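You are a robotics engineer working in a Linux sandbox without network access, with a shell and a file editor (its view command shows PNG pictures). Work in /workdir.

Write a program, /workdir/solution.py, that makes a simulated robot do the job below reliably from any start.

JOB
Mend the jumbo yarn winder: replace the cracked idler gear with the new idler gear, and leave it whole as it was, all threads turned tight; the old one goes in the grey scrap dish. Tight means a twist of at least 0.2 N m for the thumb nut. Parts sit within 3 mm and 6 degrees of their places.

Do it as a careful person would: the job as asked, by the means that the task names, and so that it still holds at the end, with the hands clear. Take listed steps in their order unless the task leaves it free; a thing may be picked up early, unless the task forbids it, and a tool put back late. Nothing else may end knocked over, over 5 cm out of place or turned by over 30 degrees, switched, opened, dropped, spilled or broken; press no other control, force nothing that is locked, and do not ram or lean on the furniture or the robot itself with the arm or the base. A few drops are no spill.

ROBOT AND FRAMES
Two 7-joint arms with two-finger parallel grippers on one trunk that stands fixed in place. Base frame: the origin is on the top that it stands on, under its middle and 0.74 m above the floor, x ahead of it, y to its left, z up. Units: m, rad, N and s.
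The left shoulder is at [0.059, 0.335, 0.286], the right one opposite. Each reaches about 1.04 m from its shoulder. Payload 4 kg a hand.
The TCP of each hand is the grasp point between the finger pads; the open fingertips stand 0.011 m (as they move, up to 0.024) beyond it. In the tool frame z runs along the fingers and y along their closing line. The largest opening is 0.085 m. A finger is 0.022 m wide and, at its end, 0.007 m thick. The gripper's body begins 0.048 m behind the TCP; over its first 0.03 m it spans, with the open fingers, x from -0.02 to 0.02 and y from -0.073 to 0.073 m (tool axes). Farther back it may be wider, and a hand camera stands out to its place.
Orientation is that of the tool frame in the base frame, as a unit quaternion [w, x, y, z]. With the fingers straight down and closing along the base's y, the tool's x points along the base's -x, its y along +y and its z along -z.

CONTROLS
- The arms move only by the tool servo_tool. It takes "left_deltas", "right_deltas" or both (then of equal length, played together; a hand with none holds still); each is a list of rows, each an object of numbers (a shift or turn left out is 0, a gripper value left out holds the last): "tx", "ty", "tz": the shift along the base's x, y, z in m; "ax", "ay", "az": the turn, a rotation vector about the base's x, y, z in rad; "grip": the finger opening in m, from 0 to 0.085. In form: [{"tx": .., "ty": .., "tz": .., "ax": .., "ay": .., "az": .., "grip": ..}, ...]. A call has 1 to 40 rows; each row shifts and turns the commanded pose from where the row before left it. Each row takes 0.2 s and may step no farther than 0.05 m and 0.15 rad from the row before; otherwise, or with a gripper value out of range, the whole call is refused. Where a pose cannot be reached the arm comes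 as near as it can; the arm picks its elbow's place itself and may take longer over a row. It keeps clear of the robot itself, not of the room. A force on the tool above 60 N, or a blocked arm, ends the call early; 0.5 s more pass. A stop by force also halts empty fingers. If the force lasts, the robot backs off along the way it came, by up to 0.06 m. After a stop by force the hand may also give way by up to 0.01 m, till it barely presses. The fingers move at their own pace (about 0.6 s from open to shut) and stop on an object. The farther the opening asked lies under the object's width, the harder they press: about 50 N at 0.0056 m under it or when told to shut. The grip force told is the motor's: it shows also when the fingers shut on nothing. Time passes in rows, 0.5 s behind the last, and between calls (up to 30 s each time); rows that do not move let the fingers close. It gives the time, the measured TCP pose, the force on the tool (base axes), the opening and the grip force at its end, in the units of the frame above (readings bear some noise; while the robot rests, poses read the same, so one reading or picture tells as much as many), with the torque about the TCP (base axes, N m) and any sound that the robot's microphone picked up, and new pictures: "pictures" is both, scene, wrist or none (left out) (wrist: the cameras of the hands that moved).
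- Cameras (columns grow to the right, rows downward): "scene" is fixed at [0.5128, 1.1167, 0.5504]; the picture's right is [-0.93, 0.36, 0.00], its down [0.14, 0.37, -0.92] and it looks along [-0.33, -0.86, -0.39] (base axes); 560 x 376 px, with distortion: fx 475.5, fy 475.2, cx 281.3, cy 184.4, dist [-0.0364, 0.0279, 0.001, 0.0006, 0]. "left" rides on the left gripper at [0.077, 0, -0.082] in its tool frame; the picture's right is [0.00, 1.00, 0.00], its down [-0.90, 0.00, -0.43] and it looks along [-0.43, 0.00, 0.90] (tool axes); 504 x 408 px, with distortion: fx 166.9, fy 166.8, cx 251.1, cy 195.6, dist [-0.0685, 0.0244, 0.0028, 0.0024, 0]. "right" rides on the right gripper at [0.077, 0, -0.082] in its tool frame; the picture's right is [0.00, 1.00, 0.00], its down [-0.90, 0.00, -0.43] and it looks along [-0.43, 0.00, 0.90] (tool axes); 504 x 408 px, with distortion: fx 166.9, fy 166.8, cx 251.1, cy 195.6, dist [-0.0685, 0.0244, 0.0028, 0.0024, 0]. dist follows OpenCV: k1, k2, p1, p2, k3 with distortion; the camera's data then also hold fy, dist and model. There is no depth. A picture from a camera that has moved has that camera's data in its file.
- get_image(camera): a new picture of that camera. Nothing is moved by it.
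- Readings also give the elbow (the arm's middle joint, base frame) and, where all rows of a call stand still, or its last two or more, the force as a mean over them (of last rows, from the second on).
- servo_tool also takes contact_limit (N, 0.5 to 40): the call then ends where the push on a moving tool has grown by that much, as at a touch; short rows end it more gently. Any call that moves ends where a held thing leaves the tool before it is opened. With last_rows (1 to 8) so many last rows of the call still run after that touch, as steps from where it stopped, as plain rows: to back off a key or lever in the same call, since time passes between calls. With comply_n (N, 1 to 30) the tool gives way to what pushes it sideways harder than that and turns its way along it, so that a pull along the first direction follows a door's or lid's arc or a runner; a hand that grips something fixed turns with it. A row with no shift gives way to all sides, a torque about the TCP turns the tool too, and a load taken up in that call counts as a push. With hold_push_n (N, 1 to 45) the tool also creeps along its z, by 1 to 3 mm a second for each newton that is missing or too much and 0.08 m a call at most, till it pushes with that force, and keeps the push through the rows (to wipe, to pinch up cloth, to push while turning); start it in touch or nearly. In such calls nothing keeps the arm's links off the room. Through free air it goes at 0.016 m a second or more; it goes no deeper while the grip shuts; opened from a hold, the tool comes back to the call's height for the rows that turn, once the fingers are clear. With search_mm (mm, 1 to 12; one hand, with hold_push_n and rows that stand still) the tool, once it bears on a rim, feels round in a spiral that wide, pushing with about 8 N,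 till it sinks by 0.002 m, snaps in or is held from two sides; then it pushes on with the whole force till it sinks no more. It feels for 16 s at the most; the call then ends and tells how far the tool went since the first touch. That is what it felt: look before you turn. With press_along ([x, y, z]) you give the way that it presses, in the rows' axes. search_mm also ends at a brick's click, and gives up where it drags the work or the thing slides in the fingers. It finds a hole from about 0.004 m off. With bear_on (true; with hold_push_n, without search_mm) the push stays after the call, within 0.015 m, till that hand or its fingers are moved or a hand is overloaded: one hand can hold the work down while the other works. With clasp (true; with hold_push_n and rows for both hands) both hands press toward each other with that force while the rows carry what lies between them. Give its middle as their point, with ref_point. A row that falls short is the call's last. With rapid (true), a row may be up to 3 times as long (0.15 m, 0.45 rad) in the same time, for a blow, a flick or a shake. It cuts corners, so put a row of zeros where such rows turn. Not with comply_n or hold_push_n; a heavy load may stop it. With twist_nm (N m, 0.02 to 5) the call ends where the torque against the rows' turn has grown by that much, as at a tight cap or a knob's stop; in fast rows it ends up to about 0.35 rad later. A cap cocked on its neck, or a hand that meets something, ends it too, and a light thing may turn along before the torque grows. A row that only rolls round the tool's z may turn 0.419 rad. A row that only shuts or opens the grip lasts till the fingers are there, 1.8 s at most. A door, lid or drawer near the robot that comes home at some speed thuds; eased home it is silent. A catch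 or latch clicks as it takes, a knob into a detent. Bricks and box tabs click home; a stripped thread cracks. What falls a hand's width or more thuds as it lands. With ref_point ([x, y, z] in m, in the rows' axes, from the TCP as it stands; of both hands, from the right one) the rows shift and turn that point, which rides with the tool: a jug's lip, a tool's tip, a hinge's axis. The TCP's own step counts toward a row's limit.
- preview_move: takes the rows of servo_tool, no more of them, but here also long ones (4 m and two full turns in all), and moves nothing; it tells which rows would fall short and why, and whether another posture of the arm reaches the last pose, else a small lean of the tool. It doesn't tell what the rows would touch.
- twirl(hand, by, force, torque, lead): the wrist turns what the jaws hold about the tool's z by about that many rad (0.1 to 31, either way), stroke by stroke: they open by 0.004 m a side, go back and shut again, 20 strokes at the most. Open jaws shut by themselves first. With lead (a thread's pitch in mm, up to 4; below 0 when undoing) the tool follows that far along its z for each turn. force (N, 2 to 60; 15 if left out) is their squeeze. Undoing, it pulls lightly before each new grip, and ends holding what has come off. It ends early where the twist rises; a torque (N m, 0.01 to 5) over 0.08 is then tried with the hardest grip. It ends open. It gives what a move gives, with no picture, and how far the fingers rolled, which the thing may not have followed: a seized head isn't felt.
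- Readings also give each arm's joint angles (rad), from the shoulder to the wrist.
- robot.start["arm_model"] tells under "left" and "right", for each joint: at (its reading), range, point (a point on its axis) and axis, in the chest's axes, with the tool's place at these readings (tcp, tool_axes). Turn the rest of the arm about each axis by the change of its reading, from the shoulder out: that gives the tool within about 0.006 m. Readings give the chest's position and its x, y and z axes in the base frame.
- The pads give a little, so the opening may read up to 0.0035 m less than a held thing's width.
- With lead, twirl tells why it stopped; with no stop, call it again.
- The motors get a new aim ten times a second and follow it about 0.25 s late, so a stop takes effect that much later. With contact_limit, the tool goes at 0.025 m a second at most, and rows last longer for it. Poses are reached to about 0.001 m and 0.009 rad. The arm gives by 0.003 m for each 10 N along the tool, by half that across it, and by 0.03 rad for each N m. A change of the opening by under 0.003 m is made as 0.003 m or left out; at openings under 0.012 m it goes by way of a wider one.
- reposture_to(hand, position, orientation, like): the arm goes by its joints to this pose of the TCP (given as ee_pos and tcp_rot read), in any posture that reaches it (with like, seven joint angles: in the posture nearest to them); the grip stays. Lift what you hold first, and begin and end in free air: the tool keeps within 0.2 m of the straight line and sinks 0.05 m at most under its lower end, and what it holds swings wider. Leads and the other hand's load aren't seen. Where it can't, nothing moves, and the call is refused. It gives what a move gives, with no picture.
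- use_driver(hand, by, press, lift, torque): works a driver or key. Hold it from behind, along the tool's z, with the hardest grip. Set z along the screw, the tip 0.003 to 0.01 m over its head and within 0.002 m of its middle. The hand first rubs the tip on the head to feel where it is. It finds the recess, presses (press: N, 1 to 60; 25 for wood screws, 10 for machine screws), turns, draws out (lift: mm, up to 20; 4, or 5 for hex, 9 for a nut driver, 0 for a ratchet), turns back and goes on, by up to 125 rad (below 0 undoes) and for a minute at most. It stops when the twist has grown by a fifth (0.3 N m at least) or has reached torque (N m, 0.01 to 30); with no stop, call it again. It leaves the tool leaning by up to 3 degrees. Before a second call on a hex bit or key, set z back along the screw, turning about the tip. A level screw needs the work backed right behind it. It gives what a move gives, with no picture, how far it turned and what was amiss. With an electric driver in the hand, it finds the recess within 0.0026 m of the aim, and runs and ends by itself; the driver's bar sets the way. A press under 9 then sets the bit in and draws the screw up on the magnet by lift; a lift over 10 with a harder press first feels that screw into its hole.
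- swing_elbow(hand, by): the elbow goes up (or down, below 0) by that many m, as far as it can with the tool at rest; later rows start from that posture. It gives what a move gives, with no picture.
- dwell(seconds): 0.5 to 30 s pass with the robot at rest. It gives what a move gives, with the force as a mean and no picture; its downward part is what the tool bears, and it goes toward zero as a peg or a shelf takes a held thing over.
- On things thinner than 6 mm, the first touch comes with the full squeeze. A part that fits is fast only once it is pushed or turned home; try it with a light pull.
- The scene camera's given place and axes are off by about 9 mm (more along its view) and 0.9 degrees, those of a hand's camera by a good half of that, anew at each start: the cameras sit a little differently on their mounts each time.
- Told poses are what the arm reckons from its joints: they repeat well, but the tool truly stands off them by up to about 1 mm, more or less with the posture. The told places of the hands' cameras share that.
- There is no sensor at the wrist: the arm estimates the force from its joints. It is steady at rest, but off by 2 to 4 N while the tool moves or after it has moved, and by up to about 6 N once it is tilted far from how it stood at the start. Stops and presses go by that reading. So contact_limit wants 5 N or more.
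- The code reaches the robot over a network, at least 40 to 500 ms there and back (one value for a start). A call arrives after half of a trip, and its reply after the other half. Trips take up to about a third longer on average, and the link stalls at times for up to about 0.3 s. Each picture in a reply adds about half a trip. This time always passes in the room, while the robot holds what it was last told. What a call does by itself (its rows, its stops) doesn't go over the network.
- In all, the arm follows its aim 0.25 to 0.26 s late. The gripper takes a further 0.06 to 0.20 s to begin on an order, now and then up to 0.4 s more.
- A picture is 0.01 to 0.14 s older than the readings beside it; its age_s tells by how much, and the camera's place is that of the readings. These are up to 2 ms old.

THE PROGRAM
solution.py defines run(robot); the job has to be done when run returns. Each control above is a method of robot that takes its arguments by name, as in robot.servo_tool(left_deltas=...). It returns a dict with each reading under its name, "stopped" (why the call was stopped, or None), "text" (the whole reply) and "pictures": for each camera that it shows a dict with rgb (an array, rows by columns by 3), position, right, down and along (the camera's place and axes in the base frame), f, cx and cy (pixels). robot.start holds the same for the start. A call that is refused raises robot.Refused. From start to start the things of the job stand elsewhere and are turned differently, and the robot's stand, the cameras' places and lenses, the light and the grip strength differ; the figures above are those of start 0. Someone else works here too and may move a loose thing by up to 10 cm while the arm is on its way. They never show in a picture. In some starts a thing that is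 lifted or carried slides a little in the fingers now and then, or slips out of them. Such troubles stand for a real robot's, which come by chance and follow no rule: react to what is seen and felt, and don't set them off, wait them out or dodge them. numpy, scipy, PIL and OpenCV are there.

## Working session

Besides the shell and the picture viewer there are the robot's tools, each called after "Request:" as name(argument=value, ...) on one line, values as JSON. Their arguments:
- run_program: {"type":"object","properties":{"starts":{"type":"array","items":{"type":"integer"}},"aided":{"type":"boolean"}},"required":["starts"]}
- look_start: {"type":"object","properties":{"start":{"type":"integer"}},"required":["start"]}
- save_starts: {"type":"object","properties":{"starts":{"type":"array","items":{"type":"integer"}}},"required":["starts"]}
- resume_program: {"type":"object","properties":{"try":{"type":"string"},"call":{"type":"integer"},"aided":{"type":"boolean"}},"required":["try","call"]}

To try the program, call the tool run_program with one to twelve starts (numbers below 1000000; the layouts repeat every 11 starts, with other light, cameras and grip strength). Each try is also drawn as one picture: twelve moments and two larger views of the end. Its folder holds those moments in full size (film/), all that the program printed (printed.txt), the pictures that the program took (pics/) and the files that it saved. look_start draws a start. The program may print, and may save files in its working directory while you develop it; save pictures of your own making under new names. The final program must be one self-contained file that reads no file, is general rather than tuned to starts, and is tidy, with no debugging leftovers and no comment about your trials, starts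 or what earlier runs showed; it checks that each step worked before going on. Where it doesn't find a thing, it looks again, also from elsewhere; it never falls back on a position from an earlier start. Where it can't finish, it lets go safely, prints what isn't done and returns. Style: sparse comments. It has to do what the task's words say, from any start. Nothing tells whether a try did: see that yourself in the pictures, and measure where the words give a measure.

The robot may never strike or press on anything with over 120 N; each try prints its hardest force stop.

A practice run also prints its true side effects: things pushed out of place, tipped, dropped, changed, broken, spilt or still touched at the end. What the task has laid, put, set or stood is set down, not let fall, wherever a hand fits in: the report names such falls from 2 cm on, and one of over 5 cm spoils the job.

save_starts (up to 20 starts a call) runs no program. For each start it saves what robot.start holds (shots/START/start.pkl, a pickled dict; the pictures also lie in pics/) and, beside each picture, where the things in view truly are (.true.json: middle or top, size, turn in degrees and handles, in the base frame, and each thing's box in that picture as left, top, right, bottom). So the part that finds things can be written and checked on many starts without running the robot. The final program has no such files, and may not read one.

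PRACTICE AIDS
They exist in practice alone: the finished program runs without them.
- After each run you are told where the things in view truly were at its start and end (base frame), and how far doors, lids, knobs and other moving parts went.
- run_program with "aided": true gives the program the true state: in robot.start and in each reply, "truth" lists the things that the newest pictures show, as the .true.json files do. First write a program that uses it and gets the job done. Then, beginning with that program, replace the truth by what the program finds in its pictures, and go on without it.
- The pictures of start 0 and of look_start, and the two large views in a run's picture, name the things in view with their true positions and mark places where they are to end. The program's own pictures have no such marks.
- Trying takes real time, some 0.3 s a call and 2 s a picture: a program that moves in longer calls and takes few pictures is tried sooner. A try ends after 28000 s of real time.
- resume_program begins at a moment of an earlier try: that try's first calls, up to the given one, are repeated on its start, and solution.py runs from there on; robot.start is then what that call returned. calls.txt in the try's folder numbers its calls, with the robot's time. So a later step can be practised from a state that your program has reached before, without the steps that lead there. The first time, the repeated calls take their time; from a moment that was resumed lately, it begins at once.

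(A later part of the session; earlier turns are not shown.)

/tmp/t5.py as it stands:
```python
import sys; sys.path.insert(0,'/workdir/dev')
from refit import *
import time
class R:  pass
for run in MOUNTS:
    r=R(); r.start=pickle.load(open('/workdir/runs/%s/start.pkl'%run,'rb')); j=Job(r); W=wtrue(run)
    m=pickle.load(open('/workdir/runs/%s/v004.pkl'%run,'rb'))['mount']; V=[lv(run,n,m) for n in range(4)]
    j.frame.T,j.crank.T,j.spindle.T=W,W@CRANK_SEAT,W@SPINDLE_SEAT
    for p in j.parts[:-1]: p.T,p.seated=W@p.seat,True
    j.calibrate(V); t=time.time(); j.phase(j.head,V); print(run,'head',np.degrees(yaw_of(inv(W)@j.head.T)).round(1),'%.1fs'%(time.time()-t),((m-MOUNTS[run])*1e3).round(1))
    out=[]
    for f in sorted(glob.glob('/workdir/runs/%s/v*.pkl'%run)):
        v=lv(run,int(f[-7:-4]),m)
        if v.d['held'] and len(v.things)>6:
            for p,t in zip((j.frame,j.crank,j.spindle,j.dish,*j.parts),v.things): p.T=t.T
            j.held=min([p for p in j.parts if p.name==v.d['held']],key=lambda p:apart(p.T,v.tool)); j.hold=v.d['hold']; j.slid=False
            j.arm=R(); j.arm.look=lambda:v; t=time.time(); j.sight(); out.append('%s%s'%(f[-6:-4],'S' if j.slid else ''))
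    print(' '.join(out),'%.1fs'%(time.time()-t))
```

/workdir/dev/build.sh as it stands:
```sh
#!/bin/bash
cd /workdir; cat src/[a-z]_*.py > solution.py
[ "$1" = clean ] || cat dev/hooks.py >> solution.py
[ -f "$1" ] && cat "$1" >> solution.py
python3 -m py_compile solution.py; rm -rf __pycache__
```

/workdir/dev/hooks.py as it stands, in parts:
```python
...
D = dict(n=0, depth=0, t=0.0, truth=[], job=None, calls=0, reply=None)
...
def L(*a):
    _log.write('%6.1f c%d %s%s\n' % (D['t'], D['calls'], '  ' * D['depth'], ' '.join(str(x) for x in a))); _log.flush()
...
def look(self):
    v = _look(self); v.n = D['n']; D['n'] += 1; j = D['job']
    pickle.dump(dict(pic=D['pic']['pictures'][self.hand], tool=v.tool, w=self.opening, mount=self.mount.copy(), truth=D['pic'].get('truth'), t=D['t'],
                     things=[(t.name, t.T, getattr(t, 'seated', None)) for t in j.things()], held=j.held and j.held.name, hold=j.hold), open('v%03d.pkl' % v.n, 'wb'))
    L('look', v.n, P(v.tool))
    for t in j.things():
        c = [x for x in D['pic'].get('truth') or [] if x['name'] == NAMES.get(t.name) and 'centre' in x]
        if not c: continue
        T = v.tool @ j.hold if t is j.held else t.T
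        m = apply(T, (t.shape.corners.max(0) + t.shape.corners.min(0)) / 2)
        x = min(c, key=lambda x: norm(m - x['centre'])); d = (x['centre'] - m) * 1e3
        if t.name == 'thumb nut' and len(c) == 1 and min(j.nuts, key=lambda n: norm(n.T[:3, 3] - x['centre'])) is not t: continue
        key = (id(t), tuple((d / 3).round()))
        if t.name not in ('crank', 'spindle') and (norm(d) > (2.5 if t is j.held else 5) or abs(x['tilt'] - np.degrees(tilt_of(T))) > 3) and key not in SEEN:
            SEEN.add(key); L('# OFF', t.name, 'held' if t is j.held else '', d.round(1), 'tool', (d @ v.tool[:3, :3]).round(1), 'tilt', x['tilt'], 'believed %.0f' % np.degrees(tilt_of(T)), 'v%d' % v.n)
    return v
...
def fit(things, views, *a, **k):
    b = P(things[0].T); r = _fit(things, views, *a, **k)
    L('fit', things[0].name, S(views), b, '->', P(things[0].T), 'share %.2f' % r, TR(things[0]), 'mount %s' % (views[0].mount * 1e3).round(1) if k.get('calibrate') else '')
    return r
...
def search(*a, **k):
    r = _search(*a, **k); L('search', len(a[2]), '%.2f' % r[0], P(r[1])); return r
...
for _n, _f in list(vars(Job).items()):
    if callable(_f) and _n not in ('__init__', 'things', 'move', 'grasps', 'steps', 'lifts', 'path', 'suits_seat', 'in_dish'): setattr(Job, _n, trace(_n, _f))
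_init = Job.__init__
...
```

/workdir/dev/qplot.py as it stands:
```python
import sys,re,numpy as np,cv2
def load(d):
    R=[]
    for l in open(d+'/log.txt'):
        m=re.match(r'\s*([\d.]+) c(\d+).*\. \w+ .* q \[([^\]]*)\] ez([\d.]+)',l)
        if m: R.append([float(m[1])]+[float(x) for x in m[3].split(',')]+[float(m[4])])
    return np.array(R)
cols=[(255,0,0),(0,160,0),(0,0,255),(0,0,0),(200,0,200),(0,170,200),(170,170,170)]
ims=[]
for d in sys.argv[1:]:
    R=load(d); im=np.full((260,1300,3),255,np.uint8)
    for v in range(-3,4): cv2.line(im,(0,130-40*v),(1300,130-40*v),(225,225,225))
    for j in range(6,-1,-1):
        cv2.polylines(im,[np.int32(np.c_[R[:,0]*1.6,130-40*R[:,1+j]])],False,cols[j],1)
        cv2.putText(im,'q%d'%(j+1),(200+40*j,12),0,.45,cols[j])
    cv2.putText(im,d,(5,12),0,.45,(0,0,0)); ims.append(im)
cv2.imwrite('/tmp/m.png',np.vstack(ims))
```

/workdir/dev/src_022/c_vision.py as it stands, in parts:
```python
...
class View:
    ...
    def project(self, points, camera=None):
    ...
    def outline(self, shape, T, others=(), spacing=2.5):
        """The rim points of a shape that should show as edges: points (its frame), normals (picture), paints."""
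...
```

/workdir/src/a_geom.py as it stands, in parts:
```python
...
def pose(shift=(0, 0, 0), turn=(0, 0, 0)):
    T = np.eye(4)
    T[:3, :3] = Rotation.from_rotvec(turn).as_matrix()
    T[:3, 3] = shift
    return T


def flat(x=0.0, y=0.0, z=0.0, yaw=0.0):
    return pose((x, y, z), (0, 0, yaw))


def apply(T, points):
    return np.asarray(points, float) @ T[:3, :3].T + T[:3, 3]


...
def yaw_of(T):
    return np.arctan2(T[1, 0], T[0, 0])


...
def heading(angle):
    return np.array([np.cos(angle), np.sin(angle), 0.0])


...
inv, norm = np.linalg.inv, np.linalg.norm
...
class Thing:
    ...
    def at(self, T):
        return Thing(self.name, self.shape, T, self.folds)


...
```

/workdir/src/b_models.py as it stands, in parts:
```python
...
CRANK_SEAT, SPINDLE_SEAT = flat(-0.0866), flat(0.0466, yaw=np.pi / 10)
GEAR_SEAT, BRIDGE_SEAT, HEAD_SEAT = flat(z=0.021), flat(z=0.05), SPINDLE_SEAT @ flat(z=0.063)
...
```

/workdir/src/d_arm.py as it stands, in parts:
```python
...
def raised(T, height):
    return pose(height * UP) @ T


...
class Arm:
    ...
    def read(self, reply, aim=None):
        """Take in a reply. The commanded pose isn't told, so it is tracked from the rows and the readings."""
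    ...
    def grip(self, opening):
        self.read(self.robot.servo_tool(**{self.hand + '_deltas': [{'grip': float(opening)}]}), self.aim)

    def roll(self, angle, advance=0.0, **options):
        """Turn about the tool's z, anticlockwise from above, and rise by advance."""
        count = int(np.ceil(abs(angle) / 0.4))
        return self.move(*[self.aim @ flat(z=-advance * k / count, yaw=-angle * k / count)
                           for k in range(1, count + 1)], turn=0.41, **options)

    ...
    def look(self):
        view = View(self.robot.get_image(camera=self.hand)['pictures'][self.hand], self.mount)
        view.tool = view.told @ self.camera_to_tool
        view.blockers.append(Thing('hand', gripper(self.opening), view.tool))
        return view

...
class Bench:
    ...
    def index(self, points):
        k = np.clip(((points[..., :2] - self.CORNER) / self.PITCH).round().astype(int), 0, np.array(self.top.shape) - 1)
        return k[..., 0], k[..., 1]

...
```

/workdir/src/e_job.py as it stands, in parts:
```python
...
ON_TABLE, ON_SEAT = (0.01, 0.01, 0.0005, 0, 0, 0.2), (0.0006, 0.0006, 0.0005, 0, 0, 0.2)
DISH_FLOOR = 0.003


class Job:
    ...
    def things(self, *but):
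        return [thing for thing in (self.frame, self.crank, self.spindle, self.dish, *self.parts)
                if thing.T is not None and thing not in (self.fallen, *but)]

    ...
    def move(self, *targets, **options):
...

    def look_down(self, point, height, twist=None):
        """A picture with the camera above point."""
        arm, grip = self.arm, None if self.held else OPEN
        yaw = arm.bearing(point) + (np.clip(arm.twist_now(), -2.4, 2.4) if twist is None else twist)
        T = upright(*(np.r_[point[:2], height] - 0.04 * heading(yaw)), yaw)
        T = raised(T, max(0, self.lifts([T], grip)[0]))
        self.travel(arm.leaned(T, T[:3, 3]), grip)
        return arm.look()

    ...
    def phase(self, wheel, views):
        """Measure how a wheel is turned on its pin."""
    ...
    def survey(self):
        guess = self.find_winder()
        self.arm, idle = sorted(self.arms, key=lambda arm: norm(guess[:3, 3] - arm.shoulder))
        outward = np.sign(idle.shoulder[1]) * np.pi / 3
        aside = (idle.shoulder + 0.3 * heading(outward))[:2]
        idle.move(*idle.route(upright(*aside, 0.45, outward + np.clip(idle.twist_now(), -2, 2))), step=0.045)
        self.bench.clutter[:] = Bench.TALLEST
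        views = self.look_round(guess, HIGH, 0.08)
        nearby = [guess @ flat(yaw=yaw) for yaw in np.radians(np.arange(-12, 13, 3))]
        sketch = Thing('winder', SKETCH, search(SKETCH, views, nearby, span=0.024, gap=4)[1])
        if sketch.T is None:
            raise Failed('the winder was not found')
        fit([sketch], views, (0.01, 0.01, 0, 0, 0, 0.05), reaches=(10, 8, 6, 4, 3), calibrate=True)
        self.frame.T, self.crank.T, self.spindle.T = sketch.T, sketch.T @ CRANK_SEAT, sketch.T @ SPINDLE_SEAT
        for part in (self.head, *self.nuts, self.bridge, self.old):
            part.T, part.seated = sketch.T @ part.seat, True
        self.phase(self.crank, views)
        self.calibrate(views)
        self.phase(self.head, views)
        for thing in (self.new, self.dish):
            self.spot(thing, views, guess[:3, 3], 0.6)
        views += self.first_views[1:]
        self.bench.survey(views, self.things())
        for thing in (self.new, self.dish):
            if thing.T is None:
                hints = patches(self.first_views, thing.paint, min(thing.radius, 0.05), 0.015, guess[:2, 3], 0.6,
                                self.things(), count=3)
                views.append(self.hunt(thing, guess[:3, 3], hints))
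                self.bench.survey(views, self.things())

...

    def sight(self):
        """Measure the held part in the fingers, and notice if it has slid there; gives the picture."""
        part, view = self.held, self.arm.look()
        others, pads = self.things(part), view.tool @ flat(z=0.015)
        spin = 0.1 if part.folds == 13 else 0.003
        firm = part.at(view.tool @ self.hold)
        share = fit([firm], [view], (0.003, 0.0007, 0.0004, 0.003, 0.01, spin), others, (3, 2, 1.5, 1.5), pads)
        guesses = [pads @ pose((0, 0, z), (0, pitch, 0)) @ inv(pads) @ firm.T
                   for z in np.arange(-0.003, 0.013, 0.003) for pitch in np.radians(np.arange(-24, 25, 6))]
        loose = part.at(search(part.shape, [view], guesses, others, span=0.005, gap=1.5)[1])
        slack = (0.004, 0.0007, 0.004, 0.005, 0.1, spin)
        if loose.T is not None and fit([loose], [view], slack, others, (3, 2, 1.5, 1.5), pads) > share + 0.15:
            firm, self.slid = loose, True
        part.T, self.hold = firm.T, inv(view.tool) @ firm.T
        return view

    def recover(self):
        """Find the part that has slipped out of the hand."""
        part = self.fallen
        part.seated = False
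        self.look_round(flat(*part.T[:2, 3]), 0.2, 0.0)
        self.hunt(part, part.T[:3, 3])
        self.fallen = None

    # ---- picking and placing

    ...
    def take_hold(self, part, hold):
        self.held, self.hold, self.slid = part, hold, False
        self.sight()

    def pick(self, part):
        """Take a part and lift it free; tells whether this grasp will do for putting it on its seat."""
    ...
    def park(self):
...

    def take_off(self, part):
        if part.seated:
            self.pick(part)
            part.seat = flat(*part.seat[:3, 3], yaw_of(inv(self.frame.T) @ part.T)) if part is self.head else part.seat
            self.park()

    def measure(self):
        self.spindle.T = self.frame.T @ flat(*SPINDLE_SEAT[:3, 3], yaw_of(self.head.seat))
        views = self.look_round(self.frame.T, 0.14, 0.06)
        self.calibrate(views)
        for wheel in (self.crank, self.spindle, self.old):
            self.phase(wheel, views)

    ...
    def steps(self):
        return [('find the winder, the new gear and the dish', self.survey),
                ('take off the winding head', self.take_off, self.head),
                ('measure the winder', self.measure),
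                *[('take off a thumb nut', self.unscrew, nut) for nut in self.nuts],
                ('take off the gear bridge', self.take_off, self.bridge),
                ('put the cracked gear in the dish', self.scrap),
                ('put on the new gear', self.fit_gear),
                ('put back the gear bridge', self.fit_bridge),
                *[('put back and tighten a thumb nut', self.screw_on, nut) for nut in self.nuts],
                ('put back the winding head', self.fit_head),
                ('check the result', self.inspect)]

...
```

View /tmp/m.png

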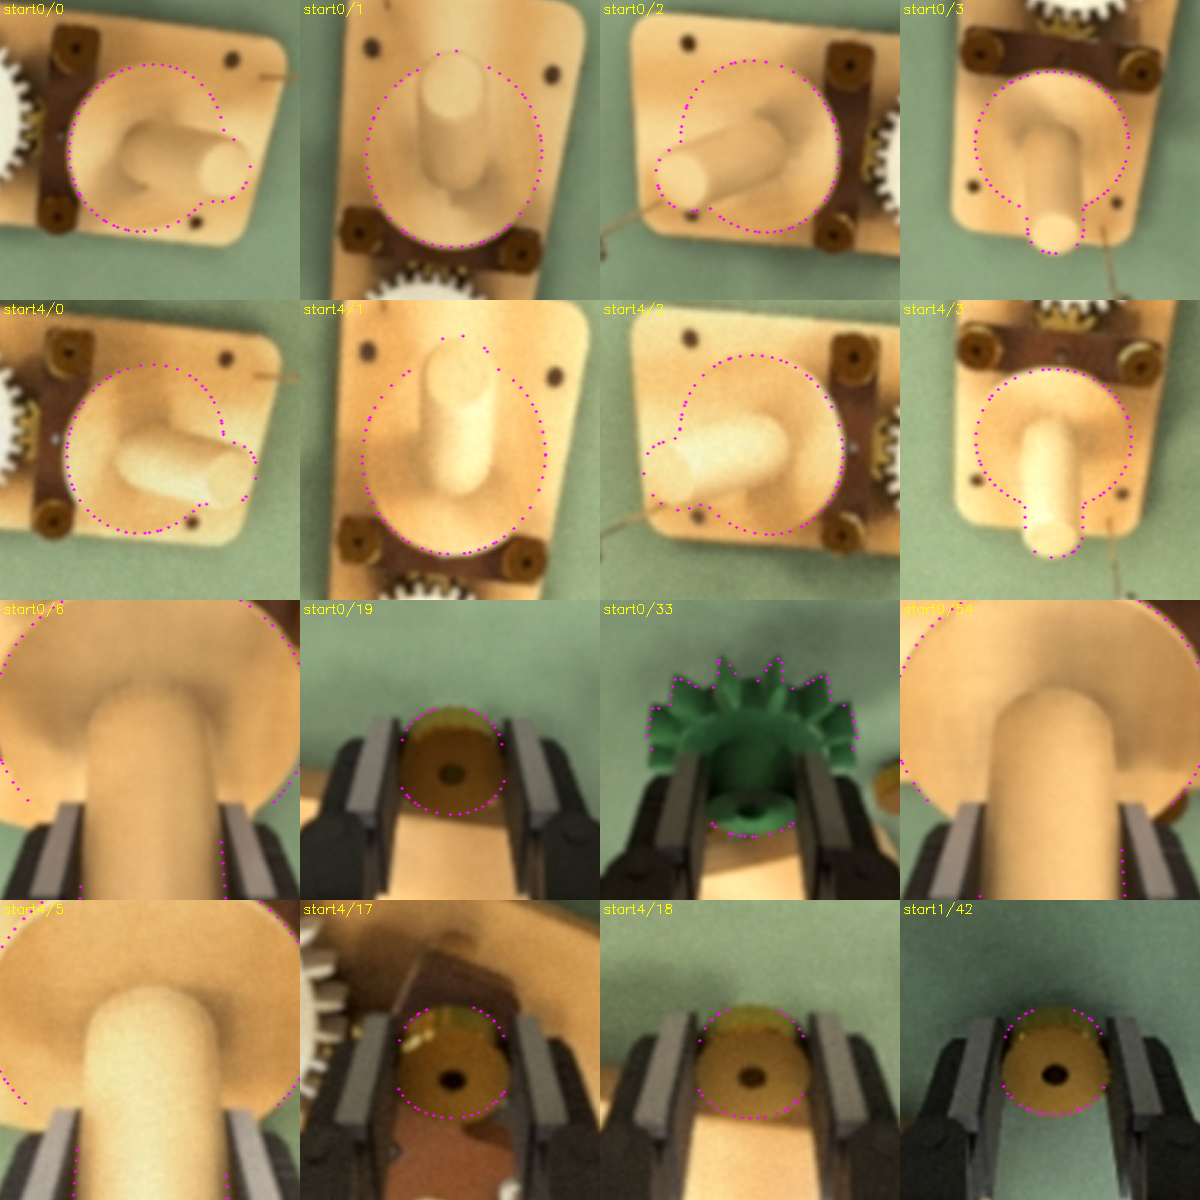

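```bash
cd /workdir && python3 - <<'EOF'
p='src/e_job.py'; s=open(p).read()
a=s.index('    def sight(self):'); b=s.index('    def recover(self):')
s=s[:a]+'''    def sight(self):
        """Measure the held part in the fingers, and notice if it has slid there; gives the picture."""
        part, view = self.held, self.arm.look()
        others, pads = self.things(part), view.tool @ flat(z=0.015)
        spin = 0.1 if part.folds == 13 else 0.003
        part.T = view.tool @ self.hold
        rim = view.outline(part.shape, part.T)[0]

        def drift(trial):
            return norm(view.project(apply(trial.T, rim)) - view.project(apply(part.T, rim)), axis=1).mean()

        firm = part.at(part.T)
        share = fit([firm], [view], (0.003, 0.0007, 0.0004, 0.003, 0.01, spin), others, (3, 2, 1.5, 1.5), pads)
        guesses = [pads @ pose((0, 0, z), (0, pitch, 0)) @ inv(pads) @ part.T
                   for z in np.arange(-0.003, 0.013, 0.003) for pitch in np.radians(np.arange(-24, 25, 6))]
        loose = part.at(search(part.shape, [view], guesses, others, span=0.005, gap=1.5)[1])
        slack = (0.004, 0.0007, 0.004, 0.005, 0.1, spin)
        better = loose.T is not None and fit([loose], [view], slack, others, (3, 2, 1.5, 1.5), pads) > share + 0.15
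        best = loose if better and drift(loose) > 3 else firm
        L('drift %.1f %.1f' % (drift(firm), drift(loose)), better)
        self.slid |= drift(best) > 2.5
        part.T, self.hold = best.T, inv(view.tool) @ best.T
        return view

'''+s[b:]
s=s.replace('''        self.held, self.hold, self.slid = part, hold, False
        self.sight()
''','''        self.held, self.hold = part, hold
        self.sight()
        self.slid = False
''')
s=s.replace('''    def look_down(self, point, height, twist=None):
        """A picture with the camera above point."""''','''    def look_down(self, point, height, twist=None, aside=0.04):
        """A picture with the camera that high and that far aside of point."""''')
s=s.replace("(np.r_[point[:2], height] - 0.04 * heading(yaw))","(np.r_[point[:2], height] + (aside - 0.077) * heading(yaw))")
s=s.replace("        self.phase(self.head, views)\n","")
s=s.replace('''    def take_off(self, part):
        if part.seated:
            self.pick(part)
            part.seat = flat(*part.seat[:3, 3], yaw_of(inv(self.frame.T) @ part.T)) if part is self.head else part.seat
            self.park()
''','''    def take_off(self, part):
        if part.seated:
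            self.pick(part)
            self.park()

    def note_head(self):
        """See from two sides which way the head leans: the spindle under it is turned the same way."""
        self.phase(self.head, [self.look_down(self.spindle.T[:3, 3], 0.23, twist, 0.11) for twist in (-0.8, 0.8)])
        self.spindle.T = raised(self.head.T, -HEAD_SEAT[2, 3])
''')
s=s.replace("        self.spindle.T = self.frame.T @ flat(*SPINDLE_SEAT[:3, 3], yaw_of(self.head.seat))\n","")
s=s.replace("                ('take off the winding head',","                ('note how the winding head sits', self.note_head),\n                ('take off the winding head',")
open(p,'w').write(s)
EOF
sed -i 's/^class R:  pass/class R:  pass\nimport vz\nvz.L=lambda *a: out.append("("+a[0][6:]+("B" if a[1] else "")+")")/' /tmp/t5.py; python3 /tmp/t5.py; dev/build.sh
```

```text
021_start5 head 21.0 0.8s [ 0.4  1.9  0.7  4.4  0.8 -6.1]
(1.4 1.1) 05 (0.4 0.5) 06 (2.7 2.5) 12S (2.4 2.2) 13 (0.3 0.4) 14 (1.9 1.8) 16 (2.4 2.5) 17 (0.6 0.6) 18 (1.3 1.3) 21 (1.0 1.1) 22 (1.1 6.6) 25 (1.3 1.5) 26 (0.3 0.5) 27 (1.2 1.4) 31 (0.8 0.9) 32 (3.3 3.3) 35S (0.9 1.0) 36 (1.1 1.1) 37 (1.8 1.9) 38 (1.6 1.7) 41 (0.7 0.9) 42 (2.8 2.9) 44S (0.4 0.7) 45 (2.0 2.1) 49 (1.4 4.5) 50 0.3s
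022_start0 head 96.3 0.8s [ 1.3  0.4  1.4  1.6 -4.5  4.7]
(1.3 3.5B) 06S (0.7 2.3) 07 (1.1 1.4) 13 (0.3 0.7) 14 (0.5 0.9) 15 (1.0 1.3) 17 (0.5 1.1) 18 (0.9 1.3B) 19 (1.2 1.5) 22 (0.9 1.2) 23 (1.0 2.6) 26 (0.6 4.1) 27 (0.9 3.3) 28 (0.6 0.8) 32 (1.1 1.3B) 33 (0.6 0.9) 36 (0.3 1.0) 37 (1.0 1.2) 40 (1.1 1.2) 41 (1.4 1.4) 44 (1.0 1.5) 45 (1.0 1.3) 47 (0.7 1.4) 48 (1.3 1.8B) 52 (1.1 1.9) 53 (0.8 1.5) 54 (1.2 2.2) 55 (1.1 1.9) 56 (1.2 2.2) 57 0.3s
022_start1 head 19.1 0.8s [ 0.5  0.2  1.2  0.   2.  -4.5]
(1.1 1.4) 05 (0.2 0.8) 06 (0.7 1.4) 12 (0.6 1.4) 13 (1.1 1.0) 14 (0.8 1.7) 16 (1.1 1.1) 17 (1.2 1.0) 18 (0.9 1.3) 21 (1.5 9.0) 22 (0.7 4.1) 25 (0.6 1.5) 26 (1.1 2.0) 27 (1.0 1.3) 31 (0.8 1.3) 32 (1.4 9.0) 35 (1.3 1.5) 36 (0.8 1.6B) 39 (1.5 1.9) 40 (1.1 1.4B) 42 (1.3 2.3) 43 (1.3 2.6) 47 (1.3 3.6) 48 0.3s
022_start3 head 15.1 0.8s [-0.   1.2  1.2  5.1  1.5  4.2]
(1.0 3.1) 14 (0.6 0.6) 15 (0.4 1.2) 21 (2.0 2.1) 22 (0.6 0.7) 23 (0.9 1.7) 25 (2.5 2.3) 26 (0.5 2.0) 27 (0.4 0.4) 30 (0.8 0.9) 31 (1.5 7.0) 34 (1.3 1.3) 35 (0.9 1.4) 36 (1.0 1.4) 37 (0.9 1.4) 38 (1.1 1.3) 42 (0.4 1.0) 43 (0.9 1.0) 46 (0.7 0.8) 47 (1.5 1.7) 50 (0.7 1.3) 51 (1.0 1.1) 53 (0.6 1.1) 54 (2.5 2.5) 58 (1.1 3.5) 59 (0.9 3.2) 60 (0.5 3.2) 61 (1.0 3.2) 62 (0.4 3.2) 63 0.3s
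022_start4 head 28.6 0.8s [ 0.9  0.9  1.1  3.5 -1.  -4.7]
(1.2 3.6B) 05S (0.3 3.6) 06 (1.2 1.4) 12 (1.1 1.4) 13 (1.2 1.5) 14 (0.8 2.6) 16 (0.4 1.3) 17 (1.0 1.5B) 18 (2.4 2.6) 21 (1.0 1.3) 22 (0.6 3.7) 25 (0.8 1.4) 26 (0.8 1.0) 27 (1.1 1.5) 31 (0.7 0.8) 32 0.7s
```

```bash
cd /workdir && python3 - <<'EOF'
p='src/e_job.py'; s=open(p).read()
a=s.index('    def sight(self):'); b=s.index('    def recover(self):')
s=s[:a]+'''    def fit_held(self, view, hold, loose=False):
        """The held part's hold as fitted from a first guess, and the share of its rim that matches."""
        part = self.held
        trial, spin = part.at(view.tool @ hold), 0.1 if part.folds == 13 else 0.003
        slack = (0.004, 0.0007, 0.004, 0.005, 0.1, spin) if loose else (0.003, 0.0007, 0.0004, 0.003, 0.01, spin)
        share = fit([trial], [view], slack, self.things(part), (3, 2, 1.5, 1.5), view.tool @ PADS)
        return inv(view.tool) @ trial.T, share

    def sight(self):
        """Measure the held part in the fingers, and notice if it has slid there; gives the picture."""
        part, view, before = self.held, self.arm.look(), self.hold
        rim = view.outline(part.shape, view.tool @ before)[0]

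        def drift(hold):
            return norm(view.project(apply(view.tool @ hold, rim)) - view.project(apply(view.tool @ before, rim)), axis=1).mean()

        self.hold, share = self.fit_held(view, before)
        guesses = [view.tool @ PADS @ pose((0, 0, z), (0, pitch, 0)) @ inv(PADS) @ before
                   for z in np.arange(-0.003, 0.013, 0.003) for pitch in np.radians(np.arange(-24, 25, 6))]
        guess = search(part.shape, [view], guesses, self.things(part), span=0.005, gap=1.5)[1]
        if guess is not None:
            hold, loose_share = self.fit_held(view, inv(view.tool) @ guess, loose=True)
            L('drift %.1f %.1f' % (drift(self.hold), drift(hold)), loose_share > share + 0.15)
            if loose_share > share + 0.15 and drift(hold) > 3:
                self.hold = hold
        self.slid |= drift(self.hold) > 2.5
        part.T = view.tool @ self.hold
        return view

'''+s[b:]
s=s.replace('''        self.held, self.hold = part, hold
        self.sight()
        self.slid = False
''','''        self.held, self.slid = part, False
        self.hold = self.fit_held(self.arm.look(), hold)[0]
''')
s=s.replace("DISH_FLOOR = 0.003\n","DISH_FLOOR = 0.003\nPADS = flat(z=0.015)\n")
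open(p,'w').write(s)
p='dev/hooks.py'; s=open(p).read()
s=s.replace("T = v.tool @ j.hold if t is j.held else t.T","T = v.tool @ j.hold if t is j.held and j.hold is not None else t.T")
s=s.replace("'suits_seat', 'in_dish')","'suits_seat', 'in_dish', 'fit_held')")
open(p,'w').write(s)
EOF
sed -i 's/        self.held, self.slid = part, False\n//' src/e_job.py
python3 - <<'EOF'
p='/workdir/src/e_job.py'; s=open(p).read()
s=s.replace("self.held, self.slid = part, False\n","self.held, self.hold, self.slid = part, hold, False\n")
open(p,'w').write(s)
EOF
cat > dev/exp2.py <<'EOF'

_tw = Arm.twirl
def tw(self, **k):
    r = _tw(self, **k)
    if D.get('measured') or 'twist' not in r: return r
    D['measured'] = 1
    def yaw():
        c = [x for x in self.robot.get_image(camera=self.hand).get('truth') or [] if x['name'] == 'thumb nut']
        return min(c, key=lambda x: norm(x['centre'] - self.T[:3, 3]))['yaw'] if c else None
    out = [(D['reply'][self.hand + '_wrist_torque'][2], yaw())]; self.grip(0)
    for i in range(9):
        self.roll(-0.04); self.move(self.aim, self.aim, self.aim); out.append((D['reply'][self.hand + '_wrist_torque'][2], yaw() if i % 2 == 0 else None))
    L('# torque', out); self.grip(0.039)
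    return r
Arm.twirl = tw
EOF
dev/build.sh dev/exp2.py
```

```text
(no output)
```

Request:
run_program(starts=[6,7,8,12], aided=true)

```text
start 6: the program ran to its end; ended at 424 s after 182 calls; force stops 0; side effects: none; picture: runs/024_start6/film.png
truly, at the start (base frame, m): crank wheel middle [0.22, 0.45, 0.054], turned 90.0 degrees; spindle gear middle [0.22, 0.583, 0.05], turned 108.0 degrees; idler gear middle [0.307, 0.287, 0.014], turned 43.0 degrees; gear bridge middle [0.22, 0.561, 0.055], turned 90.0 degrees; winding head middle [0.22, 0.584, 0.125], turned 108.0 degrees; axle cap middle [0.22, 0.45, 0.051], turned 90.0 degrees; thumb nut middle [0.27, 0.537, 0.068], turned 90.0 degrees; thumb nut middle [0.17, 0.537, 0.068], turned 90.0 degrees; cracked idler gear middle [0.218, 0.537, 0.035], turned 90.0 degrees; grey scrap dish top [0.172, 0.227, 0.003], turned -93.0 degrees; folded orange t-shirt middle [0.204, -0.143, 0.052], turned 90.0 degrees
truly, at the end (base frame, m): crank wheel middle [0.22, 0.45, 0.054], turned 90.0 degrees; spindle gear middle [0.22, 0.583, 0.05], turned 108.0 degrees; idler gear middle [0.307, 0.287, 0.014], turned 43.0 degrees; gear bridge middle [0.268, 0.06, 0.005], turned -13.0 degrees; winding head middle [0.243, 0.76, 0.062], turned 109.0 degrees; axle cap middle [0.22, 0.45, 0.051], turned 90.0 degrees; thumb nut middle [0.104, 0.61, 0.008], turned -141.0 degrees; thumb nut middle [0.084, 0.679, 0.008], turned -119.0 degrees; cracked idler gear middle [0.173, 0.226, 0.018], turned 81.0 degrees; grey scrap dish top [0.172, 0.227, 0.003], turned -93.0 degrees; folded orange t-shirt middle [0.204, -0.143, 0.052], turned 90.0 degrees; folded orange t-shirt middle [0.202, -0.15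, 0.031], turned 91.0 degrees; folded orange t-shirt middle [0.214, -0.144, 0.01], turned 89.0 degrees; grey scrap dish middle [0.172, 0.227, 0.011], turned -93.0 degrees
Stopped because the cracked gear was not found. Not done: put the cracked gear in the dish; put on the new gear; put back the gear bridge; put back and tighten a thumb nut; put back and tighten a thumb nut; put back the winding head; check the result
t 423.3 looks 36

start 7: the program ran to its end; ended at 413 s after 177 calls; force stops 0; side effects: none; picture: runs/024_start7/film.png
truly, at the start (base frame, m): crank wheel middle [0.47, 0.1, 0.054], turned 90.0 degrees; spindle gear middle [0.47, 0.233, 0.05], turned 108.0 degrees; idler gear middle [0.493, -0.069, 0.014], turned 147.0 degrees; gear bridge middle [0.47, 0.211, 0.055], turned 90.0 degrees; winding head middle [0.47, 0.234, 0.125], turned 108.0 degrees; axle cap middle [0.47, 0.1, 0.051], turned 90.0 degrees; thumb nut middle [0.52, 0.187, 0.068], turned 90.0 degrees; thumb nut middle [0.42, 0.187, 0.068], turned 90.0 degrees; cracked idler gear middle [0.468, 0.187, 0.035], turned 90.0 degrees; grey scrap dish top [0.47, -0.19, 0.003], turned 90.0 degrees; winder leaflet middle [0.187, 0.025, 0.133], turned 98.0 degrees
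truly, at the end (base frame, m): crank wheel middle [0.47, 0.1, 0.054], turned 90.0 degrees; spindle gear middle [0.47, 0.233, 0.05], turned 108.0 degrees; idler gear middle [0.493, -0.069, 0.014], turned 147.0 degrees; gear bridge middle [0.319, 0.433, 0.005], turned 128.0 degrees; winding head middle [0.493, 0.409, 0.062], turned 120.0 degrees; axle cap middle [0.47, 0.1, 0.051], turned 90.0 degrees; thumb nut middle [0.354, 0.186, 0.008], turned 105.0 degrees; thumb nut middle [0.355, 0.115, 0.008], turned 100.0 degrees; cracked idler gear middle [0.469, -0.19, 0.018], turned 70.0 degrees; grey scrap dish top [0.47, -0.19, 0.003], turned 90.0 degrees; winder leaflet middle [0.187, 0.025, 0.133], turned 98.0 degrees
Stopped because the cracked gear was not found. Not done: put the cracked gear in the dish; put on the new gear; put back the gear bridge; put back and tighten a thumb nut; put back and tighten a thumb nut; put back the winding head; check the result
t 411.9 looks 35

start 8: the program ran to its end; ended at 434 s after 186 calls; force stops 0; side effects: none; picture: runs/024_start8/film.png
truly, at the start (base frame, m): crank wheel middle [0.22, 0.45, 0.054], turned 90.0 degrees; idler gear middle [0.166, 0.276, 0.014], turned -75.0 degrees; gear bridge middle [0.22, 0.561, 0.055], turned 90.0 degrees; winding head middle [0.22, 0.584, 0.125], turned 108.0 degrees; axle cap middle [0.22, 0.45, 0.051], turned 90.0 degrees; thumb nut middle [0.27, 0.537, 0.068], turned 90.0 degrees; thumb nut middle [0.17, 0.537, 0.068], turned 90.0 degrees; cracked idler gear middle [0.218, 0.537, 0.035], turned 90.0 degrees; grey scrap dish top [0.22, 0.16, 0.003], turned 90.0 degrees; folded orange t-shirt middle [0.204, -0.143, 0.052], turned 90.0 degrees
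truly, at the end (base frame, m): crank wheel middle [0.22, 0.45, 0.054], turned 90.0 degrees; spindle gear middle [0.22, 0.583, 0.05], turned 108.0 degrees; idler gear middle [0.166, 0.276, 0.014], turned -75.0 degrees; gear bridge middle [0.082, 0.799, 0.005], turned 127.0 degrees; winding head middle [0.245, 0.76, 0.062], turned 108.0 degrees; axle cap middle [0.22, 0.45, 0.051], turned 90.0 degrees; thumb nut middle [0.106, 0.609, 0.008], turned -142.0 degrees; thumb nut middle [0.081, 0.674, 0.008], turned 141.0 degrees; cracked idler gear middle [0.219, 0.161, 0.018], turned 76.0 degrees; grey scrap dish top [0.22, 0.16, 0.003], turned 90.0 degrees; folded orange t-shirt middle [0.204, -0.143, 0.052], turned 90.0 degrees; folded orange t-shirt middle [0.202, -0.15, 0.031], turned 91.0 degrees; folded orange t-shirt middle [0.214, -0.144, 0.01], turned 89.0 degrees; grey scrap dish middle [0.22, 0.16, 0.011], turned 90.0 degrees
Stopped because the cracked gear was not found. Not done: put the cracked gear in the dish; put on the new gear; put back the gear bridge; put back and tighten a thumb nut; put back and tighten a thumb nut; put back the winding head; check the result
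t 433.6 looks 38

start 12: the program ran to its end; ended at 508 s after 191 calls; force stops 0; side effects: none; picture: runs/024_start12/film.png
truly, at the start (base frame, m): crank wheel middle [0.198, -0.368, 0.054], turned -45.0 degrees; spindle gear middle [0.292, -0.462, 0.05], turned -27.0 degrees; idler gear middle [0.43, -0.353, 0.014], turned 147.0 degrees; gear bridge middle [0.277, -0.446, 0.055], turned -45.0 degrees; winding head middle [0.293, -0.462, 0.125], turned -27.0 degrees; axle cap middle [0.198, -0.368, 0.051], turned -45.0 degrees; thumb nut middle [0.224, -0.464, 0.068], turned -45.0 degrees; thumb nut middle [0.295, -0.393, 0.068], turned -45.0 degrees; cracked idler gear middle [0.261, -0.428, 0.035], turned -45.0 degrees; grey scrap dish top [0.11, -0.169, 0.003], turned 128.0 degrees; winder leaflet middle [0.379, 0.018, 0.133], turned -38.0 degrees
truly, at the end (base frame, m): crank wheel middle [0.198, -0.368, 0.054], turned -45.0 degrees; spindle gear middle [0.292, -0.462, 0.05], turned -27.0 degrees; idler gear middle [0.43, -0.353, 0.014], turned 147.0 degrees; gear bridge middle [0.536, -0.478, 0.005], turned -49.0 degrees; winding head middle [0.32, -0.222, 0.062], turned 29.0 degrees; axle cap middle [0.198, -0.368, 0.051], turned -45.0 degrees; thumb nut middle [0.338, -0.343, 0.008], turned 26.0 degrees; thumb nut middle [0.34, -0.609, 0.008], turned -22.0 degrees; cracked idler gear middle [0.105, -0.169, 0.018], turned 55.0 degrees; grey scrap dish top [0.11, -0.169, 0.003], turned 128.0 degrees; winder leaflet middle [0.379, 0.018, 0.133], turned -38.0 degrees; grey scrap dish middle [0.11, -0.169, 0.011], turned 128.0 degrees; folded orange t-shirt middle [-0.21, 0.063, 0.052], turned -45.0 degrees; folded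 orange t-shirt middle [-0.213, 0.069, 0.031], turned -44.0 degrees; folded orange t-shirt middle [-0.218, 0.056, 0.01], turned -46.0 degrees
Stopped because the cracked gear was not found. Not done: put the cracked gear in the dish; put on the new gear; put back the gear bridge; put back and tighten a thumb nut; put back and tighten a thumb nut; put back the winding head; check the result
t 508.2 looks 35
```

```bash
cd /workdir; python3 dev/odd.py runs/024_start* | cut -c1-220
```

```text
===== runs/024_start12
  59.1 c19 fit winding head [v7] (290.1 -461.9 62.9 y-32.8 t0.2) share 0.36 TRUE d=[-1.2  0.4 -0.6] y-27 t1
  66.2 c22 fit winding head [v8] (320.9 -225.3 38.8 y22.8 t0.9) share 0.89 TRUE d=[ 0.8 -2.5 -1.7] y29 t1
  87.0 c29 . repos 0 {'position': [0.3327, -0.2175, 0.3598], 'orientation': [-0.0019991954856929377, 0.9796057879895416, 0.2009191463121407, 0.0], 'like': [-1.162592653589794, 0.347, -1.944592653589793, 1.756, 0
 108.0 c33 . repos 0 {'position': [0.2924, -0.4171, 0.3605], 'orientation': [-0.0030002715368616247, -0.17201556811340324, 0.9850891546029199, -0.0010000905122872284], 'like': [1.3635926535897926, 0.347, 2.17959
 126.9 c37 . repos 0 {'position': [0.1989, -0.352, 0.3604], 'orientation': [6.123233995736766e-17, 0.8472669311315832, -0.5311673440742276, 0.0], 'like': [-0.8355926535897922, -0.483, -0.22559265358979275, 2.002
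 407.1 c144 fit thumb nut [v18] (340.1 -611.8 38.0 y-80.9 t4.9) share 0.97 TRUE d=[-0.  -2.1 -4. ] y-21 t1
 458.6 c169 fit cracked gear [v25] (259.6 -429.5 21.3 y-46.0 t0.2) share 0.39 TRUE d=[-1.1 -1.7  1.3] y-45 t0
 468.5 c172 # OFF cracked gear held [-2.2  0.1 -1.6] tool [-0.9 -1.9  1.7] tilt 9 believed 9 v26
 468.5 c172 fit cracked gear [v26] (110.0 -167.7 56.6 y52.7 t9.2) share 0.83 TRUE d=[2.9 0.8 1.3] y53 t9
 468.5 c172 fit cracked gear [v26] (109.8 -168.0 56.0 y52.8 t8.6) share 0.82 TRUE d=[2.7 0.4 0.7] y53 t9
 468.5 c173 # OFF cracked gear held [-2.9 -0.8 -1.3] tool [-2.1 -2.   1.6] tilt 9 believed 9 v27
 468.5 c173 fit scrap dish [v27] (106.8 -171.6 0.2 y38.4 t0.0) share 0.83 TRUE d=[-3.2 -2.6  0.2] y128 t0
 478.0 c178 fit scrap dish [v28] (107.5 -170.9 0.4 y38.5 t0.0) share 0.71 TRUE d=[-2.5 -1.9  0.4] y128 t0
 478.0 c179 fit cracked gear [v29] (106.9 -171.3 3.0 y53.6 t0.0) share 0.00 TRUE d=[ 2.1 -2.  -0. ] y55 t0
 478.0 c179 > hunt cracked gear [ 0.1069 -0.1713  0.003 ]
 505.4 c189 !! hunt Failed('the cracked gear was not found')
 505.4 c189 !! confirm Failed('the cracked gear was not found')
 505.4 c189 !! scrap Failed('the cracked gear was not found')
 505.4 c189 !! persist Failed('the cracked gear was not found')
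===== runs/024_start6
  25.8 c9 fit new gear [v0,v1,v2,v3] (306.3 289.2 -0.0 y15.1 t0.0) share 0.87 TRUE d=[-0.4  2.3  0.9] y43 t0
  86.5 c35 fit cracked gear [v10,v11,v12,v13] (220.3 537.0 21.0 y90.4 t0.0) share 0.78 TRUE d=[2.3 0.3 1. ] y90 t0
 368.9 c158 # OFF cracked gear held [-2.1 -0.2 -1.6] tool [0.2 2.1 1.6] tilt 0 believed 0 v25
 385.0 c168 fit cracked gear [v29] (172.5 227.2 3.0 y80.4 t0.0) share 0.00 TRUE d=[-0.5  1.6 -0. ] y81 t0
 385.0 c168 > hunt cracked gear [0.1725 0.2272 0.003 ]
 423.3 c181 !! hunt Failed('the cracked gear was not found')
 423.3 c181 !! confirm Failed('the cracked gear was not found')
 423.3 c181 !! scrap Failed('the cracked gear was not found')
 423.3 c181 !! persist Failed('the cracked gear was not found')
===== runs/024_start7
  89.2 c35 fit cracked gear [v10,v11,v12,v13] (472.2 185.9 21.0 y89.6 t0.0) share 0.62 TRUE d=[ 4.2 -0.8  1. ] y90 t0
 320.4 c129 fit thumb nut [v17] (421.4 186.4 74.1 y90.1 t0.0) share 0.94 TRUE d=[ 2.4 -0.6 -0.9] y-136 t1
 325.9 c131 fit thumb nut [v18] (354.5 115.5 38.7 y-33.1 t0.7) share 0.91 TRUE d=[-0.4 -0.5 -2.3] y101 t1
 364.9 c152 fit cracked gear [v24] (471.6 186.4 21.1 y90.4 t0.0) share 0.51 TRUE d=[ 3.6 -0.3  1. ] y90 t0
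 370.1 c156 # OFF cracked gear held [-2.5  0.4 -0.6] tool [-0.4  2.5  0.6] tilt 0 believed 0 v25
 370.1 c156 fit cracked gear [v25] (471.5 187.1 20.7 y90.6 t0.1) share 0.51 TRUE d=[2.5 0.4 0.7] y90 t0
 387.7 c166 fit cracked gear [v29] (471.3 -190.6 3.0 y70.1 t0.0) share 0.00 TRUE d=[ 2.4 -0.3 -0. ] y70 t0
 387.7 c166 > hunt cracked gear [ 0.4713 -0.1906  0.003 ]
 411.9 c176 !! hunt Failed('the cracked gear was not found')
 411.9 c176 !! confirm Failed('the cracked gear was not found')
 411.9 c176 !! scrap Failed('the cracked gear was not found')
 411.9 c176 !! persist Failed('the cracked gear was not found')
===== runs/024_start8
  26.0 c9 fit new gear [v0,v1,v2,v3] (165.4 278.3 -0.0 y8.5 t0.0) share 0.74 TRUE d=[-0.3  2.4  0.9] y-75 t0
  61.0 c22 fit winding head [v8] (244.4 759.9 36.8 y108.6 t1.0) share 0.86 TRUE d=[-1.4  1.9 -2.7] y108 t0
 197.2 c81 fit thumb nut [v15] (112.0 610.1 36.7 y86.4 t17.1) share 0.75 TRUE d=[ 3.7  0.9 -4.7] y-142 t0
 319.3 c132 fit thumb nut [v18] (82.7 667.8 35.1 y8.1 t23.7) share 0.65 TRUE d=[ 1.1 -4.4 -3.6] y141 t0
 365.6 c157 fit cracked gear [v25] (219.8 537.2 21.0 y90.7 t0.2) share 0.45 TRUE d=[0.8 0.6 1. ] y90 t0
 374.7 c160 # OFF cracked gear held [-1.5  0.2 -8.2] tool [0.2 1.6 8.2] tilt 0 believed 0 v26
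 374.7 c160 fit cracked gear [v26] (218.6 162.9 52.3 y78.2 t0.2) share 0.32 TRUE d=[1.6 0.2 8.2] y76 t0
 374.7 c160 # slid
 374.7 c161 # OFF cracked gear held [-1.4  0.8 -1. ] tool [-0.5  1.5  1. ] tilt 0 believed 3 v27
 382.7 c167 fit cracked gear [v29] (220.1 159.3 3.0 y76.3 t0.0) share 0.00 TRUE d=[ 1.2 -1.4 -0.1] y76 t0
 382.7 c167 > hunt cracked gear [0.2201 0.1593 0.003 ]
 431.7 c184 !! hunt Failed('the cracked gear was not found')
 431.7 c184 !! confirm Failed('the cracked gear was not found')
 431.7 c184 !! scrap Failed('the cracked gear was not found')
 431.7 c184 !! persist Failed('the cracked gear was not found')
```

```bash
cd /workdir && python3 dev/qplot.py runs/024_start6 runs/024_start8 runs/024_start12; sed -E 's/ w[0-9.]+ g[0-9-]+ F \[[^]]*\] Tz [-0-9.]+//; s/\{.*\}//' runs/024_start12/log.txt | grep -E '^ *[0-9.]+ c(2[5-9]|3[0-9]|40) .*\. ' | cut -c1-150; grep -B3 -A6 -E 'drift' runs/024_start8/log.txt | grep -E 'drift|fit' | cut -c1-170 | head -30;  grep -E 'drift' runs/024_start{6,7,12}/log.txt | cut -c1-70
```

```text
  72.9 c25           . servo 1  (333.1 -217.5 86.7 y23.2 t0.0) q [2.73, -0.58, 2.13, 2.33, 0.86, 0.67, -0.85] ez0.64 
  75.4 c26           . servo 8  (332.4 -217.8 151.9 y23.2 t0.0) q [2.5, -0.47, 1.85, 2.24, 0.62, 0.86, -0.65] ez0.66 
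  75.4 c27       > look_down [ 0.2583 -0.4291  0.    ] 0.14 -2.35 
  78.3 c28             . servo 7  (332.7 -217.5 359.8 y23.2 t0.2) q [1.98, -0.35, 1.2, 1.76, 0.32, 1.52, -0.42] ez0.68 
  87.0 c29           . repos 0  (332.3 -217.7 359.3 y23.3 t0.2) q [-1.03, 0.3, -1.75, 1.7, 0.29, 1.5, -0.34] ez0.69 
  94.4 c30           . servo 31  (292.3 -417.2 140.8 y-159.8 t0.4) q [-2.51, -0.4, -1.79, 2.33, -0.55, 0.8, -1.69] ez0.67 
  94.4 c31       > look_down [ 0.2159 -0.3867  0.    ] 0.14 -0.8 
  97.5 c32             . servo 8  (292.4 -417.1 360.5 y-160.2 t0.4) q [-1.78, -0.35, -0.96, 1.8, -0.28, 1.55, -1.94] ez0.68 
 108.0 c33           . repos 0  (292.8 -417.6 360.0 y-160.1 t0.4) q [1.36, 0.42, 2.3, 1.85, -0.31, 1.58, -1.82] ez0.67 
 112.9 c34           . servo 19  (198.9 -352.9 177.3 y-64.3 t0.3) q [2.49, 0.25, 2.91, 2.53, -0.08, 0.86, -0.65] ez0.69 
 112.9 c35       > look_down [ 0.3007 -0.4716  0.    ] 0.14 0.8 
 115.7 c36             . servo 7  (198.9 -352.0 360.4 y-64.2 t0.0) q [2.31, 0.48, 2.92, 2.0, -0.1, 1.61, -0.49] ez0.66 
 126.9 c37           . repos 0  (198.9 -352.1 360.1 y-64.0 t0.2) q [-0.8, -0.46, -0.3, 1.99, -0.13, 1.6, -0.58] ez0.66 
 131.0 c38           . servo 16  (264.7 -481.4 140.6 y16.2 t0.3) q [-0.62, 0.16, 0.02, 2.34, 0.0, 0.65, 0.92] ez0.70 
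 131.0 c39       > look_down [ 0.2583 -0.4291  0.    ] 0.14 2.35 
 136.1 c40           . servo 18  (270.7 -463.1 140.6 y109.1 t0.1) q [-0.8, 0.16, -0.26, 2.35, 0.07, 0.64, 2.39] ez0.70 
  61.0 c22         fit winding head [v8] (245.0 760.0 39.9 y108.6 t0.4) -> (244.7 760.2 39.9 y108.6 t0.4) share 0.60 TRUE d=[-0.9  1.5  0.4] y108 t0 
  61.0 c22         fit winding head [v8] (243.8 760.0 36.9 y108.6 t0.4) -> (244.4 759.9 36.8 y108.6 t1.0) share 0.86 TRUE d=[-1.4  1.9 -2.7] y108 t0 
  61.0 c22         drift 0.4 2.3 True
 197.2 c81         fit thumb nut [v15] (104.9 609.7 40.4 y86.2 t0.3) -> (105.3 609.6 40.4 y86.2 t0.3) share 0.92 TRUE d=[-0.7  0.6 -0.6] y-142 t0 
 197.2 c81         fit thumb nut [v15] (111.4 609.9 37.7 y86.5 t17.9) -> (112.0 610.1 36.7 y86.4 t17.1) share 0.75 TRUE d=[ 3.7  0.9 -4.7] y-142 t0 
 197.2 c81         drift 0.5 1.0 False
 319.3 c132         fit thumb nut [v18] (79.9 674.7 40.1 y6.2 t0.3) -> (78.9 676.2 40.1 y6.2 t0.3) share 0.94 TRUE d=[-1.1  1.1  2.1] y141 t0 
 319.3 c132         fit thumb nut [v18] (82.6 667.5 35.4 y8.1 t23.7) -> (82.7 667.8 35.1 y8.1 t23.7) share 0.65 TRUE d=[ 1.1 -4.4 -3.6] y141 t0 
 319.3 c132         drift 2.0 2.5 False
 347.8 c146         fit gear bridge [v22] (95.5 779.6 39.6 y127.4 t0.4) -> (95.5 779.7 39.6 y127.3 t0.3) share 0.95 TRUE d=[-1.2 -0.  -0.1] y127 t0 
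 347.8 c146         fit gear bridge [v22] (95.5 779.6 39.6 y127.4 t0.4) -> (95.5 779.7 39.6 y127.4 t0.4) share 0.97 TRUE d=[-1.2  0.  -0.3] y127 t0 
 347.8 c146         drift 0.2 0.2 False
 374.7 c160       fit cracked gear [v26] (218.5 162.5 52.3 y76.9 t0.2) -> (218.6 162.9 52.3 y78.2 t0.2) share 0.32 TRUE d=[1.6 0.2 8.2] y76 t0 
 374.7 c160       fit cracked gear [v26] (219.2 165.1 43.4 y76.9 t6.1) -> (218.5 162.8 45.1 y76.5 t3.4) share 0.69 TRUE d=[ 1.3 -0.7  1. ] y76 t0 
 374.7 c160       drift 0.8 5.5 True
runs/024_start6/log.txt:  61.2 c22         drift 0.1 0.6 True
runs/024_start6/log.txt: 197.3 c81         drift 0.2 0.2 False
runs/024_start6/log.txt: 314.5 c132         drift 0.2 0.5 False
runs/024_start6/log.txt: 349.4 c147         drift 0.1 0.3 False
runs/024_start6/log.txt: 377.5 c161       drift 0.1 0.4 False
runs/024_start7/log.txt:  62.3 c22         drift 0.4 1.9 True
runs/024_start7/log.txt: 209.1 c81         drift 0.2 0.4 False
runs/024_start7/log.txt: 325.9 c131         drift 0.2 0.3 False
runs/024_start7/log.txt: 351.7 c145         drift 0.2 0.2 False
runs/024_start7/log.txt: 379.4 c159       drift 0.2 0.4 False
runs/024_start12/log.txt:  66.2 c22         drift 2.0 3.1 False
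runs/024_start12/log.txt: 260.7 c87         drift 0.3 0.4 False
runs/024_start12/log.txt: 407.1 c144         drift 0.2 0.3 False
runs/024_start12/log.txt: 438.1 c158         drift 0.1 0.2 False
runs/024_start12/log.txt: 468.5 c172       drift 1.4 1.4 False
```

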